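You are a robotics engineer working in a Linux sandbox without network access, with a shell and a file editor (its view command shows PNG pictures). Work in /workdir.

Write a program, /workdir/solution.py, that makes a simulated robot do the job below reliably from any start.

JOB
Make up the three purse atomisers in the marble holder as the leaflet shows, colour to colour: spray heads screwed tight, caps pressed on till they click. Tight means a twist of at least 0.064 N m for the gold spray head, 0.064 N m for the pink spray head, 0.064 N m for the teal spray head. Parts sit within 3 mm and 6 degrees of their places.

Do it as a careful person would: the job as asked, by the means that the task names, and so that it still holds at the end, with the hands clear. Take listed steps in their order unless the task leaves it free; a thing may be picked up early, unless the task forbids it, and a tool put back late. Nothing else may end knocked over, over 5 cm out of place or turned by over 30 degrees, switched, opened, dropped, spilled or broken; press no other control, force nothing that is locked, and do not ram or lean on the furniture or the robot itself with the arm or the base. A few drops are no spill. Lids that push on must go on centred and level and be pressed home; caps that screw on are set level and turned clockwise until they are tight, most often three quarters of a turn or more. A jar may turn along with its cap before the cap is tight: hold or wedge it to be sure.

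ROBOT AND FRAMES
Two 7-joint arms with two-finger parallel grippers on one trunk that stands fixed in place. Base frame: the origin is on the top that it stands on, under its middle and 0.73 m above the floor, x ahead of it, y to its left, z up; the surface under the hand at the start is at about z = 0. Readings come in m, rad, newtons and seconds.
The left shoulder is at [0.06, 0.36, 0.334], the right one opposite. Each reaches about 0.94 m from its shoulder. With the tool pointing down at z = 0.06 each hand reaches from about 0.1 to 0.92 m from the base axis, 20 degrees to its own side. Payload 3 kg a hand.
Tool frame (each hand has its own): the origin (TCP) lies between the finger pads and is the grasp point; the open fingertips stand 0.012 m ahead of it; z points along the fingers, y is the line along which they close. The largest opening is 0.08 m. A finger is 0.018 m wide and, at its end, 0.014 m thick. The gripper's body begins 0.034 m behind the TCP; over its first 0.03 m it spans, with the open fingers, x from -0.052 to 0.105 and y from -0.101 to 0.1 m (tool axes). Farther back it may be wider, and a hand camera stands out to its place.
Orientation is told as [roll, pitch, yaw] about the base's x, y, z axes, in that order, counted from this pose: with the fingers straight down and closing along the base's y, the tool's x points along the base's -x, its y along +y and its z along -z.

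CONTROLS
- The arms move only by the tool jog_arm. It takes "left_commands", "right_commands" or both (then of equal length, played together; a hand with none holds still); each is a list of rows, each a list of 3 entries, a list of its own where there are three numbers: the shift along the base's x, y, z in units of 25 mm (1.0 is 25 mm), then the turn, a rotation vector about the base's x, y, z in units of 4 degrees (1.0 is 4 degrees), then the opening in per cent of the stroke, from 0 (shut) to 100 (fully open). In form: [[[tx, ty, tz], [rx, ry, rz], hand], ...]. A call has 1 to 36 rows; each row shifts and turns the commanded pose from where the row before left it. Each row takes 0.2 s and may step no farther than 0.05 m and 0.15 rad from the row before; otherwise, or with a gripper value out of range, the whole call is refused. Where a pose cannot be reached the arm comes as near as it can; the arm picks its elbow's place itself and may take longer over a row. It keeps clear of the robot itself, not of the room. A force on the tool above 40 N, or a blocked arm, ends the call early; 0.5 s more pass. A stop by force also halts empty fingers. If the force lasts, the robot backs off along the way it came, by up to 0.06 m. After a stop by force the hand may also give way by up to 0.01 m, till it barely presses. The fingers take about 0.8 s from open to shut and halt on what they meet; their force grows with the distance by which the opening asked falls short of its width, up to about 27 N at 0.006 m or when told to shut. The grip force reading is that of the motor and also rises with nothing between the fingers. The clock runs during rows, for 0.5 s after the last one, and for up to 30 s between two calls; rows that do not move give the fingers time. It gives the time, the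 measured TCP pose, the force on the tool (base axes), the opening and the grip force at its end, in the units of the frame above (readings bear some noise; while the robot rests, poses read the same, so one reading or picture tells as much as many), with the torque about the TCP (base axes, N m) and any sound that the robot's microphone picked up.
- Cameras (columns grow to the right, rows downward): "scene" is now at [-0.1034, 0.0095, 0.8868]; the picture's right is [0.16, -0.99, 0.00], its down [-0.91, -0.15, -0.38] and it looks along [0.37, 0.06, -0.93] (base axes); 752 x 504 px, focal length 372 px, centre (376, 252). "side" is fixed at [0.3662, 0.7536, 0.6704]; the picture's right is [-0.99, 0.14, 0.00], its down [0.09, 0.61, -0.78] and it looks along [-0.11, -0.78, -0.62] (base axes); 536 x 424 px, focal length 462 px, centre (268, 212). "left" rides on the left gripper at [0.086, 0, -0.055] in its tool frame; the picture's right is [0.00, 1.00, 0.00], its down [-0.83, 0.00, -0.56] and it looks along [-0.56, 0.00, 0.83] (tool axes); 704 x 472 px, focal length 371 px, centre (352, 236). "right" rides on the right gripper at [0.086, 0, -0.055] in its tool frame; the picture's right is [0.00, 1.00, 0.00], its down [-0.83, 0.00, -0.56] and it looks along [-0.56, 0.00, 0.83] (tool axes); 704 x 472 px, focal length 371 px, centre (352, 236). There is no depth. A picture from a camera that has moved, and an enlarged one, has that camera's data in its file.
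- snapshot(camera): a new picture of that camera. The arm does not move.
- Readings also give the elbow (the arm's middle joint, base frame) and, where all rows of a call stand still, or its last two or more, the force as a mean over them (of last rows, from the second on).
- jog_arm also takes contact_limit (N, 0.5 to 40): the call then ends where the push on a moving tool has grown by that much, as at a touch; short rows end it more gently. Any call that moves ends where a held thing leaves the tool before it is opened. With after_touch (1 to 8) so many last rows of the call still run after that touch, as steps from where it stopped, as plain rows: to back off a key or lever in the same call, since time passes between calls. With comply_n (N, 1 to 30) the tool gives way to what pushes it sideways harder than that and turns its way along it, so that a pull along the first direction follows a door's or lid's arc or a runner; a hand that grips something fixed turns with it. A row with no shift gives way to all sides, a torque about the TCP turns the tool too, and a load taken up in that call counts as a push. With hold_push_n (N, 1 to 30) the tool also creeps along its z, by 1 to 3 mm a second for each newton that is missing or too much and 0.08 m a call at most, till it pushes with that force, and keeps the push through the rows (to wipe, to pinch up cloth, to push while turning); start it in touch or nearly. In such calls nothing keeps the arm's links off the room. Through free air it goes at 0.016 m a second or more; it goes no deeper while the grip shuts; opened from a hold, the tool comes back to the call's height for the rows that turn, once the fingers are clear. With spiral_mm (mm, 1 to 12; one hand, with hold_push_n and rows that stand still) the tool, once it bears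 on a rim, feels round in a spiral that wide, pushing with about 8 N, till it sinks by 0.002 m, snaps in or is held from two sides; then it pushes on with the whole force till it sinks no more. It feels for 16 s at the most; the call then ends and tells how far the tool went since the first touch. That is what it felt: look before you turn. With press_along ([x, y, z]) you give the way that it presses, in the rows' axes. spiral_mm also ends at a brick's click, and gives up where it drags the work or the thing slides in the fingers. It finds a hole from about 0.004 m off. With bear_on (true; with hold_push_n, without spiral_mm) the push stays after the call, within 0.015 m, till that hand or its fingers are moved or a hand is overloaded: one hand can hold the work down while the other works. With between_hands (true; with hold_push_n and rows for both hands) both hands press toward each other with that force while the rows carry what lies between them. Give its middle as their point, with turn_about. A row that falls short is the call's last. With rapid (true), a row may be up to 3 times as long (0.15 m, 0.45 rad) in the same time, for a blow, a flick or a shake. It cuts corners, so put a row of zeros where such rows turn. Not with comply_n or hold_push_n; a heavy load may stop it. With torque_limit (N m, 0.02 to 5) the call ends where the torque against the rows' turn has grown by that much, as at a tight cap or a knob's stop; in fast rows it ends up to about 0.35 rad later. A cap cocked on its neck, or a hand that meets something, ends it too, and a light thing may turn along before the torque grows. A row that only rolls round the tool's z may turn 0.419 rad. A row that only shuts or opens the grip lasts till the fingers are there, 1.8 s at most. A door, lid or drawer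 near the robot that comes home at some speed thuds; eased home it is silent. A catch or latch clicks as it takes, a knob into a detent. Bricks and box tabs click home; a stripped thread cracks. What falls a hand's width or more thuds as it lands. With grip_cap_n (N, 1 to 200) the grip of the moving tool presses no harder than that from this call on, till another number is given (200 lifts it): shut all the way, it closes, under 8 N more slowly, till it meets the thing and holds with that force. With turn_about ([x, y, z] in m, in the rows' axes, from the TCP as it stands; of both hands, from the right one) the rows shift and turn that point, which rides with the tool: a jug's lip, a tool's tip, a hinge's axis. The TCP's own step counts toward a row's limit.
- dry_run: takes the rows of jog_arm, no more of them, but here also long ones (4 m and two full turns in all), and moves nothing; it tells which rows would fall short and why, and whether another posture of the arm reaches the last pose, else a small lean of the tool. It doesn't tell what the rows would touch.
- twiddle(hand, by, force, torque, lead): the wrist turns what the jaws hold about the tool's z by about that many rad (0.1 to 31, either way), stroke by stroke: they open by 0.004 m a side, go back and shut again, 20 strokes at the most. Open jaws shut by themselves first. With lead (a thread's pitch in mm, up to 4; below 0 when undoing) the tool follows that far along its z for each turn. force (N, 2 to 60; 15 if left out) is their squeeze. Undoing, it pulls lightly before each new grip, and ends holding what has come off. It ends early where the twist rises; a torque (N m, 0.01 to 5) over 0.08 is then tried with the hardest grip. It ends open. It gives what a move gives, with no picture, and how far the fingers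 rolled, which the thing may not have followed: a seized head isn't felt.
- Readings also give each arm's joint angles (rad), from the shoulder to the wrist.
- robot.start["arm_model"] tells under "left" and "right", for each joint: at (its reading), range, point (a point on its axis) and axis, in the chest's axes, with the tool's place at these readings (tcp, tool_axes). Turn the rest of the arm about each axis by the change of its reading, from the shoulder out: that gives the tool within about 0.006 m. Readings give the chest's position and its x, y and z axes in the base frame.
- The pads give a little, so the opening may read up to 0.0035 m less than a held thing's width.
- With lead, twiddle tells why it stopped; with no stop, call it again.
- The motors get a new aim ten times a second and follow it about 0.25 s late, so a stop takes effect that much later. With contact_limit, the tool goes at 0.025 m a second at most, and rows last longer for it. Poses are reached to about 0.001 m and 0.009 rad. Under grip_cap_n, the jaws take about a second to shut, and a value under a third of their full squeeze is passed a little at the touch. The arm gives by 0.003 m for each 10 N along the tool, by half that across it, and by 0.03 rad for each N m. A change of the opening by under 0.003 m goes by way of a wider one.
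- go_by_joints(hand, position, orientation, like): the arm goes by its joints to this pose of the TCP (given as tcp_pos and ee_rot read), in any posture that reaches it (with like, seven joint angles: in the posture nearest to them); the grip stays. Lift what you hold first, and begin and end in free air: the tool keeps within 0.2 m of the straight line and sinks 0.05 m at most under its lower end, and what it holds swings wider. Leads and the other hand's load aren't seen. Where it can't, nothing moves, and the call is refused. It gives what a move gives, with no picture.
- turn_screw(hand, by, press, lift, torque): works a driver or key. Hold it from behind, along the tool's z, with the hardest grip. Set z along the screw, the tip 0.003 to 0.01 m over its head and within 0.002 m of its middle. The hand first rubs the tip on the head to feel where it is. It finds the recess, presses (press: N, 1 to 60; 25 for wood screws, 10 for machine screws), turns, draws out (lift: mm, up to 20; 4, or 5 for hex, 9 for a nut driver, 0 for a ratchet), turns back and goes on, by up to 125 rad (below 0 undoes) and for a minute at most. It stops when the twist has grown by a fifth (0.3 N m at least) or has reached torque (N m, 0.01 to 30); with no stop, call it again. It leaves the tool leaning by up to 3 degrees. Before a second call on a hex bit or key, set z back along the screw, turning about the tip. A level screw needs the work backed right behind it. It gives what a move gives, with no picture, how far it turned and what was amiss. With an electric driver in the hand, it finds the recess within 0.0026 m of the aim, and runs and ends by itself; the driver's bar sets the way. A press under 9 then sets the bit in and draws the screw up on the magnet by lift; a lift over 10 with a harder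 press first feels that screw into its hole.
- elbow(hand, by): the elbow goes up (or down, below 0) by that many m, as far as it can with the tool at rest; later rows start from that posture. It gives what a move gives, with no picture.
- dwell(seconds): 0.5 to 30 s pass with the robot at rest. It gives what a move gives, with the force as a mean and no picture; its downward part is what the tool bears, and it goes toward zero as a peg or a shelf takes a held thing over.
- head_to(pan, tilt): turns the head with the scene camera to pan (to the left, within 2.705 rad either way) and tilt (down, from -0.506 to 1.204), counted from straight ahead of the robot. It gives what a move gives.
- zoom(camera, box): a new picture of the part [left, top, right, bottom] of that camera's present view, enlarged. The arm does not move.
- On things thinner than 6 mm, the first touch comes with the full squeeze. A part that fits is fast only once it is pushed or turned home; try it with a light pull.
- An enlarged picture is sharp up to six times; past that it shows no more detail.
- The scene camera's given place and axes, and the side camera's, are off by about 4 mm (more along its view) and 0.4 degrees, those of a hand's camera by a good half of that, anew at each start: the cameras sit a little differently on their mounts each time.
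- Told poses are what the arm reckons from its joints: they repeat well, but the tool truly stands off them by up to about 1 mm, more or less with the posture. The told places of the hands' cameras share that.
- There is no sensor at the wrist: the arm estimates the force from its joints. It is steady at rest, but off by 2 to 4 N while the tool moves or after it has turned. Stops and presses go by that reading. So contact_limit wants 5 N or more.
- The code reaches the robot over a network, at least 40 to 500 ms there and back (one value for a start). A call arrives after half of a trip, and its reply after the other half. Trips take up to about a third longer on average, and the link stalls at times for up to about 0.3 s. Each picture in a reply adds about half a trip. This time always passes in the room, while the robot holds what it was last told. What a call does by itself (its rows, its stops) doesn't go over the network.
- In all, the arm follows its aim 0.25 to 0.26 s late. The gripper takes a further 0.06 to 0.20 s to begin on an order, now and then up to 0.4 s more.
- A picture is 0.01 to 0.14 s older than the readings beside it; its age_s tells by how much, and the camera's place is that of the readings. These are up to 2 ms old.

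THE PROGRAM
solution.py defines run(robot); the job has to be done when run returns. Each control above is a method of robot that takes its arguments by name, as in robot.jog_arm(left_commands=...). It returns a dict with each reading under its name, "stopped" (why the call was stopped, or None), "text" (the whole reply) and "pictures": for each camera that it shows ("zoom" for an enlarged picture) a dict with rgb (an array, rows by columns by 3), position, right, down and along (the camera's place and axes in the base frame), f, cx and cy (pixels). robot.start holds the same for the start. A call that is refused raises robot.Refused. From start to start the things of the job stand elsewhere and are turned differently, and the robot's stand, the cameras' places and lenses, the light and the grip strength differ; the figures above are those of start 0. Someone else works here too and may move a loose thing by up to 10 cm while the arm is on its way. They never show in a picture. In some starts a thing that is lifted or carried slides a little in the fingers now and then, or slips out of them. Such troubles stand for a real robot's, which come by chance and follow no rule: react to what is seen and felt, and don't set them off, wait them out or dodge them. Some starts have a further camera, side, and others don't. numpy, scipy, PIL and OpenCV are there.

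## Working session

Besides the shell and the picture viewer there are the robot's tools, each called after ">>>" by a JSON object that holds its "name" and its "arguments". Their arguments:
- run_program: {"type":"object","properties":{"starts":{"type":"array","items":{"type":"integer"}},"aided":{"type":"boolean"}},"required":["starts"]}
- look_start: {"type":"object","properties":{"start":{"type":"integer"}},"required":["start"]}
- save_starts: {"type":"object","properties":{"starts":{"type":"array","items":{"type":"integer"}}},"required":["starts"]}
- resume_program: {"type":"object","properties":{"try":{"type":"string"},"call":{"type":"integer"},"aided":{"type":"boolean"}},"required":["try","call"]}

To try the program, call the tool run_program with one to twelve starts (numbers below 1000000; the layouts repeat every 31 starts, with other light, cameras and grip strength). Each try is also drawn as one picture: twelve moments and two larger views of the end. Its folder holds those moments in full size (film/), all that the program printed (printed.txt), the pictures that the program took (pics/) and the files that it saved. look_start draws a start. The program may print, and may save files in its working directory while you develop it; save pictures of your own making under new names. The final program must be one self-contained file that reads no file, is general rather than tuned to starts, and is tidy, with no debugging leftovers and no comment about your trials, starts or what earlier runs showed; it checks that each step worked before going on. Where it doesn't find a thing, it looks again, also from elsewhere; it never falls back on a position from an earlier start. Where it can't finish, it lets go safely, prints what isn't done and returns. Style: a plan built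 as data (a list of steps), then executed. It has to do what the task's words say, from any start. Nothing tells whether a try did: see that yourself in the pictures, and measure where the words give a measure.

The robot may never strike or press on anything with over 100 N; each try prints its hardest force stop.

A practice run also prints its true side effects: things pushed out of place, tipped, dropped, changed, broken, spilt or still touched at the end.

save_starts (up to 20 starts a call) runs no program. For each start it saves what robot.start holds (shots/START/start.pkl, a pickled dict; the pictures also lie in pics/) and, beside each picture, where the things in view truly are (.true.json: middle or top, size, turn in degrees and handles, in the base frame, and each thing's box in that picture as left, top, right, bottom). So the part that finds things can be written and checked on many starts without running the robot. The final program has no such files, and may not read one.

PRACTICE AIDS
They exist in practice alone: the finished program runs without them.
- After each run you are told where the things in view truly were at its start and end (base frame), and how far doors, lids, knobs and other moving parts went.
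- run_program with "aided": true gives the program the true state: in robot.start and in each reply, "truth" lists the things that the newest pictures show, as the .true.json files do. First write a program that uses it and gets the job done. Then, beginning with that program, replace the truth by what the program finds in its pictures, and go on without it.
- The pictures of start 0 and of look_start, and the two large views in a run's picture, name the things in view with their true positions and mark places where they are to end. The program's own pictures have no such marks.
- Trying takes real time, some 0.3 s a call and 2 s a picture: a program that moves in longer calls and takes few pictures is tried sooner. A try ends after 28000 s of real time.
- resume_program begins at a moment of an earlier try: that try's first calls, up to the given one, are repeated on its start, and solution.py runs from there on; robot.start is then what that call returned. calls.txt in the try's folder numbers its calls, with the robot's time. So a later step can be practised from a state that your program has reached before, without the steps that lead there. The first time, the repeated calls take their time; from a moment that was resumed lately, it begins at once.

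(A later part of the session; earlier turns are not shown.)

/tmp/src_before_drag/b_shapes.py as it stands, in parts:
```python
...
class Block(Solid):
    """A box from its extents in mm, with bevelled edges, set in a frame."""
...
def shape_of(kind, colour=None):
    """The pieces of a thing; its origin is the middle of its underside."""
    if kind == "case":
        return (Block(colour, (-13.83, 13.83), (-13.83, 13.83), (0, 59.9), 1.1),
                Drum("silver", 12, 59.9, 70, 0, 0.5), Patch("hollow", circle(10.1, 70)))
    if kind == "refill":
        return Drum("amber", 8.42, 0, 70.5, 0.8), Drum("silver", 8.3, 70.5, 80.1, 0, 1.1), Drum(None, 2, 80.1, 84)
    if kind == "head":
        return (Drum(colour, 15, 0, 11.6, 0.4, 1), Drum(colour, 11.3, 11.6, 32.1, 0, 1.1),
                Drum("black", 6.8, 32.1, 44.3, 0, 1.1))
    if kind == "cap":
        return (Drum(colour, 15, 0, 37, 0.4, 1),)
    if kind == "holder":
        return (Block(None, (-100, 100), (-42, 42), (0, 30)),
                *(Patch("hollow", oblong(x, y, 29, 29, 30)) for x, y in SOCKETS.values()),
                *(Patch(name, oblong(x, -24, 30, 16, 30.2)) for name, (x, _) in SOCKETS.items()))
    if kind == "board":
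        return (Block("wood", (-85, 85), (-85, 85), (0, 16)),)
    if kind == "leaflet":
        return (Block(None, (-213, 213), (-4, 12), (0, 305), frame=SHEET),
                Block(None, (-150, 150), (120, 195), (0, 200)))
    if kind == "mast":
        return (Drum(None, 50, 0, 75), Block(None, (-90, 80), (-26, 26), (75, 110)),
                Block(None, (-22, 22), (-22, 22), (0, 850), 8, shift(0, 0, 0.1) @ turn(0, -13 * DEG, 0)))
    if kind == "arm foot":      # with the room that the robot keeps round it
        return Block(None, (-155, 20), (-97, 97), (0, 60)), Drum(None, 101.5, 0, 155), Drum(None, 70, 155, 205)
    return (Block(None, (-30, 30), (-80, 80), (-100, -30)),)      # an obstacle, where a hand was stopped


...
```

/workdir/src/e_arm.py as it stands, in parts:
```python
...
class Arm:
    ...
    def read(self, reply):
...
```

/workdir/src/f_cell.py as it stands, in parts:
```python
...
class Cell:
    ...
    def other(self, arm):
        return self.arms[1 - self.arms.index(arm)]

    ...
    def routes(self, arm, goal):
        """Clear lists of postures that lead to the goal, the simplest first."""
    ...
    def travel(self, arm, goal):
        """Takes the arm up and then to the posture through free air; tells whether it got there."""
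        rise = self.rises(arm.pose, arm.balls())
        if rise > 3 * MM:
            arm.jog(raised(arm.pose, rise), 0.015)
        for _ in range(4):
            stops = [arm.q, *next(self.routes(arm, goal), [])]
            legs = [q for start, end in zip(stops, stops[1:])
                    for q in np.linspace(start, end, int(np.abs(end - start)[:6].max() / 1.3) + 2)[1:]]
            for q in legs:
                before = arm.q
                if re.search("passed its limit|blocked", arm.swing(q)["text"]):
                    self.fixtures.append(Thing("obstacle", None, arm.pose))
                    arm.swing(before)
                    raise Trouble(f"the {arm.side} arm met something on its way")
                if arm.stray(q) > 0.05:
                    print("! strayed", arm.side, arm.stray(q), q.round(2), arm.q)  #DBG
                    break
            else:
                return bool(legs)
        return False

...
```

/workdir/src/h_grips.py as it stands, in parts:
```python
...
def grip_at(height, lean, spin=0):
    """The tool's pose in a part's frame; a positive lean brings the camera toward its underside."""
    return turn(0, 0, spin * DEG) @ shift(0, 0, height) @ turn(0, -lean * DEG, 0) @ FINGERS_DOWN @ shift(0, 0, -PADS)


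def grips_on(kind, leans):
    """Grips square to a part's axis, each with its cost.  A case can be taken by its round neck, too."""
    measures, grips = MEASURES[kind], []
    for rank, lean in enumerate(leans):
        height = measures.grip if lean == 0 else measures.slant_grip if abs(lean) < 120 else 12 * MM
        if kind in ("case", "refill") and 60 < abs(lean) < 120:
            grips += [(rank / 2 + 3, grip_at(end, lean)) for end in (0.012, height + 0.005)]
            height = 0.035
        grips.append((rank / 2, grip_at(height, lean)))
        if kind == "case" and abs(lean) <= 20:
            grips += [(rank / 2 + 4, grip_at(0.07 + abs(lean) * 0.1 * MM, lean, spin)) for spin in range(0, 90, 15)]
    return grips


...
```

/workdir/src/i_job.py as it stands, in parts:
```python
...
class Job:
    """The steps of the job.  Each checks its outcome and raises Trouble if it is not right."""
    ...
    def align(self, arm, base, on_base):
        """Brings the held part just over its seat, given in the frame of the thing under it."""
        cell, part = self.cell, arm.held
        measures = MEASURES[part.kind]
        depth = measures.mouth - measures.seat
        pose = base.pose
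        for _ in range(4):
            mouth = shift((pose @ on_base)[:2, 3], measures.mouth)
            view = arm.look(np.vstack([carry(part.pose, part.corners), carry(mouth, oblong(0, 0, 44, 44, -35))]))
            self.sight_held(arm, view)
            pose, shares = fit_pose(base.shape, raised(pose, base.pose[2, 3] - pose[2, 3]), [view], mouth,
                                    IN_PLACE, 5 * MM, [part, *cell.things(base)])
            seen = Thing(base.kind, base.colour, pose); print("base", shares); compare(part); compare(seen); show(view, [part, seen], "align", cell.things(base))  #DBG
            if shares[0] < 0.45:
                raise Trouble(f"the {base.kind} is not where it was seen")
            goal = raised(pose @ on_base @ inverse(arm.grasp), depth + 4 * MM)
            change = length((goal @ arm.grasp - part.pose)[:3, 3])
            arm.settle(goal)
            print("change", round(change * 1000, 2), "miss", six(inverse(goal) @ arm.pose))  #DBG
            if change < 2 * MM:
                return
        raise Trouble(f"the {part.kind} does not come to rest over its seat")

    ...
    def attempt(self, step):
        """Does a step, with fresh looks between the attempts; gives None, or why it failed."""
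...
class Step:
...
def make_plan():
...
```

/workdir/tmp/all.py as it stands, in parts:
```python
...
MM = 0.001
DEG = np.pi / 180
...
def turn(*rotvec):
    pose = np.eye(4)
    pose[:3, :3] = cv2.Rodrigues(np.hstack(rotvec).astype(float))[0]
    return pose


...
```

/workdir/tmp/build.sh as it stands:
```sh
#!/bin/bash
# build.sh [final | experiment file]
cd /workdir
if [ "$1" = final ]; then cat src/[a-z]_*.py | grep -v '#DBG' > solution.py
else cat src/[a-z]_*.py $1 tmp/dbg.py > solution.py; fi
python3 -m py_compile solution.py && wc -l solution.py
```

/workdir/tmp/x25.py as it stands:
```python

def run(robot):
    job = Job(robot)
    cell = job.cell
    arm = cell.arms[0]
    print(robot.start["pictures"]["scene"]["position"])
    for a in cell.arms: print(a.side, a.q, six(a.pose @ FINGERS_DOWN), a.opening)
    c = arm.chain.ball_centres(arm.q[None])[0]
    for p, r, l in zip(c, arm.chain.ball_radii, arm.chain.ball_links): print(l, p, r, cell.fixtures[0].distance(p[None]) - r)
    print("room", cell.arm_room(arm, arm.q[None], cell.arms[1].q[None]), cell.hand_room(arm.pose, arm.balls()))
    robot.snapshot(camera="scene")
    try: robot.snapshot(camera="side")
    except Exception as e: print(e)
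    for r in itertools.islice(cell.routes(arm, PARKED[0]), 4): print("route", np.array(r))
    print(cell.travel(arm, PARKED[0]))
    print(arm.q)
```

View /workdir/runs/031_start1228/v087_009_lost.jpg

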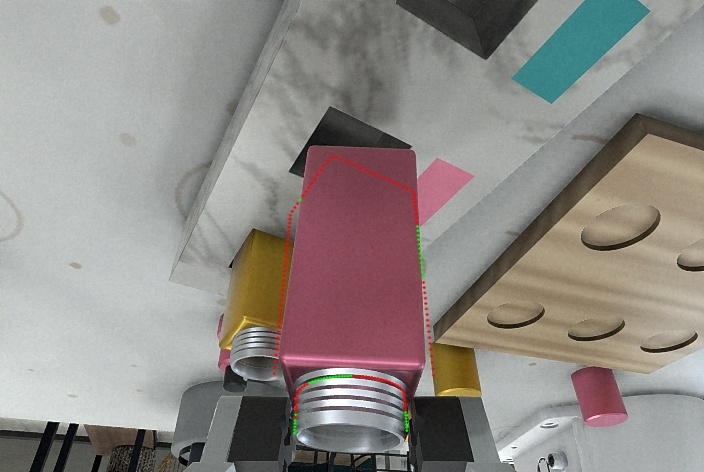

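```bash
cd /workdir; cat src/c_views.py
```

```text
# ---------------------------------------------------------------- pictures and outline fitting

HUES = {"gold": 43 * DEG, "amber": 37 * DEG, "wood": 33 * DEG, "pink": -14 * DEG, "teal": 180 * DEG}


class View:
    """A picture with its camera (x right, y down, z along) and the things that ride with it."""

    def __init__(self, picture, mount=np.eye(4), white=np.ones(3), riders=()):
        self.rgb, self.white, self.riders = picture["rgb"], white, list(riders)
        self.f = picture["f"]
        self.centre = np.array([picture["cx"], picture["cy"]]) - 0.5
        self.size = np.array(self.rgb.shape[1::-1])
        self.told = shift(picture["position"])
        axes = np.array([picture["right"], picture["down"], picture["along"]]).T
        self.told[:3, :3] = Rotation.from_matrix(axes).as_matrix()
        self.pose = self.told @ mount
        self.scale = self.f / self.pose[2, 3]       # pixels to the metre on the table, roughly

    def flatten(self, seen):
        """Pixels of points given in the camera's frame."""
        return self.centre + self.f * seen[..., :2] / np.maximum(seen[..., 2:], 1e-3)

    def pixels(self, points):
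        return self.flatten(carry(inverse(self.pose), points))

    def point_at(self, pixel, height):
        """The point at that height which shows at the pixel."""
        ray = self.pose[:3, :3] @ np.r_[(np.asarray(pixel) - self.centre) / self.f, 1]
        return self.pose[:3, 3] + ray * (height - self.pose[2, 3]) / ray[2]

    @cached_property
    def tones(self):
        """Per pixel: two coordinates of tint (zero for grey) and the log of the brightness."""
        smooth = cv2.GaussianBlur(self.rgb.astype(np.float32), (0, 0), 0.7)
        red, green, blue = cv2.split(smooth / self.white.astype(np.float32))
        bright = np.maximum(np.maximum(red, green), blue) + 8
        return cv2.merge([(red - (green + blue) / 2) / bright, 0.866 * (green - blue) / bright,
                          np.log(bright)])


def sample(image, pixels):
    """The image between its pixels; pixels is an array of rows x columns x 2."""
    return cv2.remap(image, pixels.astype(np.float32), None, cv2.INTER_LINEAR,
                     borderMode=cv2.BORDER_REPLICATE)


def white_of(rgb):
    """The colour cast of a picture that mostly shows grey things."""
    pixels = cv2.blur(rgb.astype(np.float32), (5, 5))[::5, ::5].reshape(-1, 3)
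    pixels = pixels[(pixels.min(axis=1) > 30) & (pixels.max(axis=1) < 250)]
    casts = pixels / pixels.mean(axis=1, keepdims=True)
    white = np.median(casts, axis=0)
    for _ in range(3):
        off = length(casts - white)
        white = casts[off <= np.median(off)].mean(axis=0)
    return white


def outline(view, shape, seen, others):
    """The visible outline of a shape whose pose in the camera's frame is `seen`.

    Gives points in the shape's frame, outward normals in the picture, and each point's paint.
    """
    eye = inverse(seen)[:3, 3]
    found = [(np.zeros((0, 3)), np.zeros((0, 2)), np.zeros(0, str))]
    for piece in shape:
        corners = carry(seen, piece.corners)
        turned_away = not piece.solid and (eye[2] - piece.corners[0, 2]) * piece.facing < 0.2 * length(eye)
        if piece.paint is None or turned_away or corners[:, 2].min() < 0.02:
            continue
        flat = view.flatten(corners)
        order = cv2.convexHull(flat.astype(np.float32), returnPoints=False)[:, 0]
        order = np.r_[order, order[0]]
        sides = np.diff(flat[order], axis=0)
        run = np.r_[0, np.cumsum(length(sides))]
        count = int(np.clip(run[-1] / 3, 12, 140))
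        at = (np.arange(count) + 0.5) * run[-1] / count
        points = np.column_stack([np.interp(at, run, piece.corners[order, k]) for k in range(3)])
        along = sides[np.searchsorted(run, at) - 1]
        normals = np.c_[along[:, 1], -along[:, 0]] / length(along)[:, None]
        keep, paints = np.ones(count, bool), np.full(count, piece.paint, "U8")
        for face in piece.faces if piece.solid else ():
            if 0 < face[:3] @ eye + face[3] < 0.2 * length(eye):        # seen edge-on, it mirrors the room
                keep &= points @ face[:3] + face[3] < -1.5 * MM
        for other in shape:
            if other is not piece and other.solid:
                entry = other.entry(eye, points)
                keep &= np.isinf(entry) if other.paint == piece.paint else entry > 1 - 0.6 * MM / length(eye)
                if piece.paint == "silver":     # it shows best as the end of the colour behind it
                    paints[np.isfinite(entry)] = other.paint
                    normals[np.isfinite(entry)] *= -1
        found.append((points[keep], normals[keep], paints[keep]))
    points, normals, paints = (np.concatenate(column) for column in zip(*found))
    flat = view.flatten(carry(seen, points))
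    keep = np.all((flat > 4) & (flat < view.size - 5), axis=1)
    placed = carry(view.pose @ seen, points)
    for other in [*others, *view.riders]:
        keep[keep] = ~other.hides(view.pose[:3, 3], placed[keep], paints[keep])
    return points[keep], normals[keep], paints[keep]


def find_edges(view, flat, normals, paints, reach):
    """For each outline point the offset (px) of the best edge along its normal, and its strength."""
    offsets = np.arange(-np.ceil(reach) - 2, np.ceil(reach) + 3)
    lines = flat[:, None] + offsets[:, None] * normals[:, None]
    across = (normals[:, ::-1] * (1, -1))[:, None]
    tones = sum(sample(view.tones, lines + side * across) for side in (-1.3, 0, 1.3)) / 3
    tint, light = length(tones[..., :2]), tones[..., 2]
    tint_rise, light_rise = tint[:, 2:] - tint[:, :-2], light[:, 2:] - light[:, :-2]
    strength = np.maximum(tint_rise, 0) + 0.25 * np.abs(light_rise)
    for paint in np.unique(paints):
        rows = paints == paint
        if paint in HUES:
            like, unlike = np.moveaxis(tones[rows, :, :2] @ turn(0, 0, HUES[paint])[:2, :2], -1, 0)
            own = np.maximum(like - np.abs(unlike), 0)
            if paint == "amber":        # it is evenly bright, which tells it from gold in the shade
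                own *= np.clip(1.15 + light[rows] - np.median(light[rows, 0]), 0, 1)
            strength[rows] = own[:, :-2] - own[:, 2:]
        elif paint == "hollow":
            strength[rows] = 0.4 * light_rise[rows]
        elif paint == "black":
            strength[rows] = (tint_rise + 0.4 * light_rise)[rows]
    before, middle, after = strength[:, :-2], strength[:, 1:-1], strength[:, 2:]
    peaks = np.where((middle >= before) & (middle >= after), middle, 0)
    places = offsets[2:-2] + np.clip(0.5 * (after - before) / np.maximum(2 * middle - before - after, 1e-6), -1, 1)
    merit = np.tanh(peaks / 0.2) * (1 - 0.5 * np.abs(offsets[2:-2]) / offsets[-1])
    best = np.arange(len(flat)), merit.argmax(axis=1)
    return places[best], peaks[best]


def fit_outline(shape, views, place, spread, reach, others=()):
    """Finds the unknowns for which the shape's outline lies on edges of all the views.

    place(x) gives the shape's pose in each camera's frame; x is expected within `spread` of
    zero, and edges within `reach` (m).  Gives x and, per view, the share of the outline matched.
    """
    spread = np.asarray(spread, float)
    x = np.zeros(len(spread))
    shares = [0.0] * len(views)
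    for narrowing in (1, 1, 0.6, 0.35, 0.2, 0.1, 0, 0):
        marks = []
        for k, (view, seen) in enumerate(zip(views, place(x * spread))):
            points, normals, paints = outline(view, shape, seen, others)
            if len(points) >= 12:
                scale = view.f / carry(seen, points)[:, 2].mean()
                window = max(3, narrowing * reach * scale, 0.5 * MM * scale)
                flat = view.flatten(carry(seen, points))
                offsets, strength = find_edges(view, flat, normals, paints, window)
                trust = np.clip((strength - 0.025) / 0.08, 0, 1)
                marks.append((k, points, normals, flat + offsets[:, None] * normals, trust, window))
        if not marks:
            break

        def misses(guess):
            poses = place(guess * spread)
            return [np.sum((views[k].flatten(carry(poses[k], points)) - edges) * normals, axis=1) / window
                    for k, points, normals, edges, _, window in marks]

        trust = np.concatenate([mark[4] for mark in marks])
        miss = np.concatenate(misses(x))
        slopes = np.column_stack([(np.concatenate(misses(x + 1e-3 * axis)) - miss) / 1e-3
                                  for axis in np.eye(len(x))])
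        step = np.zeros(len(x))
        for width in (1.0, 0.5, 0.3, 0.25, 0.25):
            weights = 4 * trust / (1 + ((miss + slopes @ step) / width) ** 2) ** 2
            step = -np.linalg.solve(slopes.T * weights @ slopes + np.eye(len(x)), slopes.T * weights @ miss + x)
        x = x + step
        for (k, _, normals, _, trust, _), miss in zip(marks, misses(x)):
            parallel = np.sum(normals @ normals.T > 0.9, axis=1)        # short ends count more than long sides
            shares[k] = np.average((np.abs(miss) < 0.6) & (trust > 0.1), weights=(parallel + 8) ** -0.7)
    return x * spread, shares


def fit_from_afar(shape, views, place, spread):
    """The best of several fits that search more and more widely for the edges."""
    fits = [fit_outline(shape, views, place, spread, reach * MM) for reach in (5, 9, 14, 20)]
    return max(fits, key=lambda fit: min(fit[1]))


def fit_pose(shape, pose, views, frame, spread, reach, others=()):
    """Refines a pose that may be off by `spread` (3 shifts, 3 turns) in the given frame."""
    cameras = [inverse(view.pose) @ frame for view in views]
    within = inverse(frame) @ pose
    x, shares = fit_outline(shape, views, lambda x: [camera @ nudge(x) @ within for camera in cameras],
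                            spread, reach, others)
    return frame @ nudge(x) @ within, shares
```

```bash
cd /workdir; python3 - <<'E'
def rep(f,a,b):
    s=open(f).read(); assert s.count(a)==1,(f,a,s.count(a)); open(f,'w').write(s.replace(a,b))
rep('src/b_shapes.py','''    if kind == "mast":
''','''    if kind == "mast":          # with the room that the robot keeps round its head
''')
rep('src/b_shapes.py','''turn(0, -13 * DEG, 0)))
''','''turn(0, -13 * DEG, 0)),
                Block(None, (-260, -10), (-120, 120), (780, 1020)))
''')
rep('src/f_cell.py','''        """Takes the arm up and then to the posture through free air; tells whether it got there."""
''','''        """Takes the arm up and then to the posture, by another route if one fails; tells whether it got there."""
''')
rep('src/f_cell.py','''        for _ in range(4):
            stops = [arm.q, *next(self.routes(arm, goal), [])]
''','''        for passed_over in (0, 0, 1, 2, 3):
            stops = [arm.q, *next(itertools.islice(self.routes(arm, goal), passed_over, None), [])]
''')
rep('src/h_grips.py','''grip_at(0.07 + abs(lean) * 0.1 * MM, lean, spin)''','''grip_at(0.07 + abs(lean) * MM / 7, lean, spin)''')
s=open('src/i_job.py').read()
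s=s[:s.index('def run(robot):')]+'''def execute(job, plan):
    """Does the steps in their order; gives those that are not done, each with the reason."""
    undone = []
    for step in plan:
        waiting = any(other.colour in (None, step.colour) for other, _ in undone)
        reason = "an earlier step failed" if waiting else job.attempt(step)
        if reason:
            undone.append((step, reason))
    return undone


def run(robot):
    job = Job(robot)
    undone = execute(job, make_plan())
    job.cell.barred.clear()         # with the table emptier, what is left gets another chance
    undone = execute(job, [step for step, _ in undone])
    undone += execute(job, [Step("clear the hands", Job.clear_hands)])
    for step, reason in undone:
        print(f"Not done: {step.name} ({reason}).")
    if not undone:
        print("All three atomisers are made up.")
'''
open('src/i_job.py','w').write(s)
E
tmp/build.sh; timeout 550 tmp/fk.sh "0 1" 19 5 11 24 2>&1 | tail -25; tmp/build.sh tmp/x25.py
```

```text
1897 solution.py
--- 19
! FAKE falls short
! moving gold head 101 to 101 lean -90
All three atomisers are made up.
real 49 cpu 49
--- 5
! moving pink cap 0 to 0 lean 0
All three atomisers are made up.
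real 44 cpu 44
--- 11
! moving teal cap 90 to 90 lean -90
! look at [0.37 0.02 0.02] True
All three atomisers are made up.
real 50 cpu 50
--- 24
All three atomisers are made up.
real 32 cpu 33
1913 solution.py
```

>>> {"name": "resume_program", "arguments": {"try": "030_start1228", "call": 210, "aided": true}}

```text
start 1228: the program ran to its end; ended at 380 s after 7 calls; force stops 0; side effects: none; picture: runs/034_start1228/film.png
truly, at the start (base frame, m): marble holder middle [0.315, -0.006, 0.015], turned -12.0 degrees; gold atomiser case middle [0.378, 0.308, 0.035], turned -147.0 degrees; perfume refill middle [0.2, 0.304, 0.046], turned -87.0 degrees; pink atomiser case middle [0.223, 0.386, 0.035], turned 19.0 degrees; perfume refill middle [0.203, 0.248, 0.046], turned -87.0 degrees; teal atomiser case middle [0.364, 0.156, 0.035], turned -40.0 degrees; perfume refill middle [0.206, 0.192, 0.046], turned -87.0 degrees; gold spray head middle [0.039, -0.155, 0.013], turned -127.0 degrees; gold atomiser cap middle [0.152, -0.125, 0.019], turned 82.0 degrees; pink spray head middle [0.145, 0.016, 0.022], turned 47.0 degrees; pink atomiser cap middle [0.142, -0.253, 0.019], turned 147.0 degrees; teal spray head middle [0.099, -0.091, 0.022], turned -70.0 degrees; teal atomiser cap middle [0.214, -0.325, 0.019], turned -101.0 degrees; purse spray leaflet middle [0.555, 0.082, 0.133], turned -90.0 degrees; refill board middle [0.243, 0.25, 0.008], turned -87.0 degrees
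truly, at the end (base frame, m): marble holder middle [0.315, -0.006, 0.015], turned -12.0 degrees; gold atomiser case middle [0.256, 0.015, 0.043], turned -13.0 degrees; perfume refill middle [0.378, -0.011, 0.054], turned -41.0 degrees; pink atomiser case middle [0.316, 0.002, 0.043], turned 78.0 degrees; perfume refill middle [0.317, 0.002, 0.054], turned 158.0 degrees; teal atomiser case middle [0.378, -0.011, 0.043], turned 168.0 degrees; perfume refill middle [0.256, 0.015, 0.054], turned -24.0 degrees; gold spray head middle [0.44, -0.242, 0.013], turned -156.0 degrees; gold atomiser cap middle [0.152, -0.125, 0.019], turned 82.0 degrees; pink spray head middle [0.145, 0.016, 0.022], turned 47.0 degrees; pink atomiser cap middle [0.142, -0.253, 0.019], turned 147.0 degrees; teal spray head middle [0.099, -0.091, 0.022], turned -70.0 degrees; teal atomiser cap middle [0.214, -0.325, 0.019], turned -101.0 degrees
real 7 cpu 1
```

```bash
cd /workdir; cut -c1-300 runs/034_start1228/log.txt | tail -n +28
```

```text
6 [0.02 0.03 0.9 ] 0.058 [-0.02]
6 [ 0.01 -0.06  0.95] 0.05 [-0.03]
6 [-0.02 -0.03  0.95] 0.05 [-0.06]
6 [-0.05 -0.    0.95] 0.05 [-0.09]
room [[-0.09]] -0.038231300088102535
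route [[ 0.1  -0.6  -0.65  2.3  -0.35  1.5   0.  ]]
route [[ 0.1  -0.6  -0.65  2.3  -0.35  1.5   0.  ]
 [ 0.1  -0.6  -0.65  2.3  -0.35  1.5   0.  ]]
route [[ 0.78 -0.42 -0.09  1.82 -0.85  1.32  0.44]
 [ 0.1  -0.6  -0.65  2.3  -0.35  1.5   0.  ]]
route [[ 0.48 -0.55 -0.34  1.73 -0.66  1.48  0.16]
 [ 0.1  -0.6  -0.65  2.3  -0.35  1.5   0.  ]]
True
[ 0.09 -0.6  -0.65  2.3  -0.35  1.5  -0.  ]
real 7 cpu 1
```

```bash
cd /workdir; tmp/build.sh
```

```text
1897 solution.py
```

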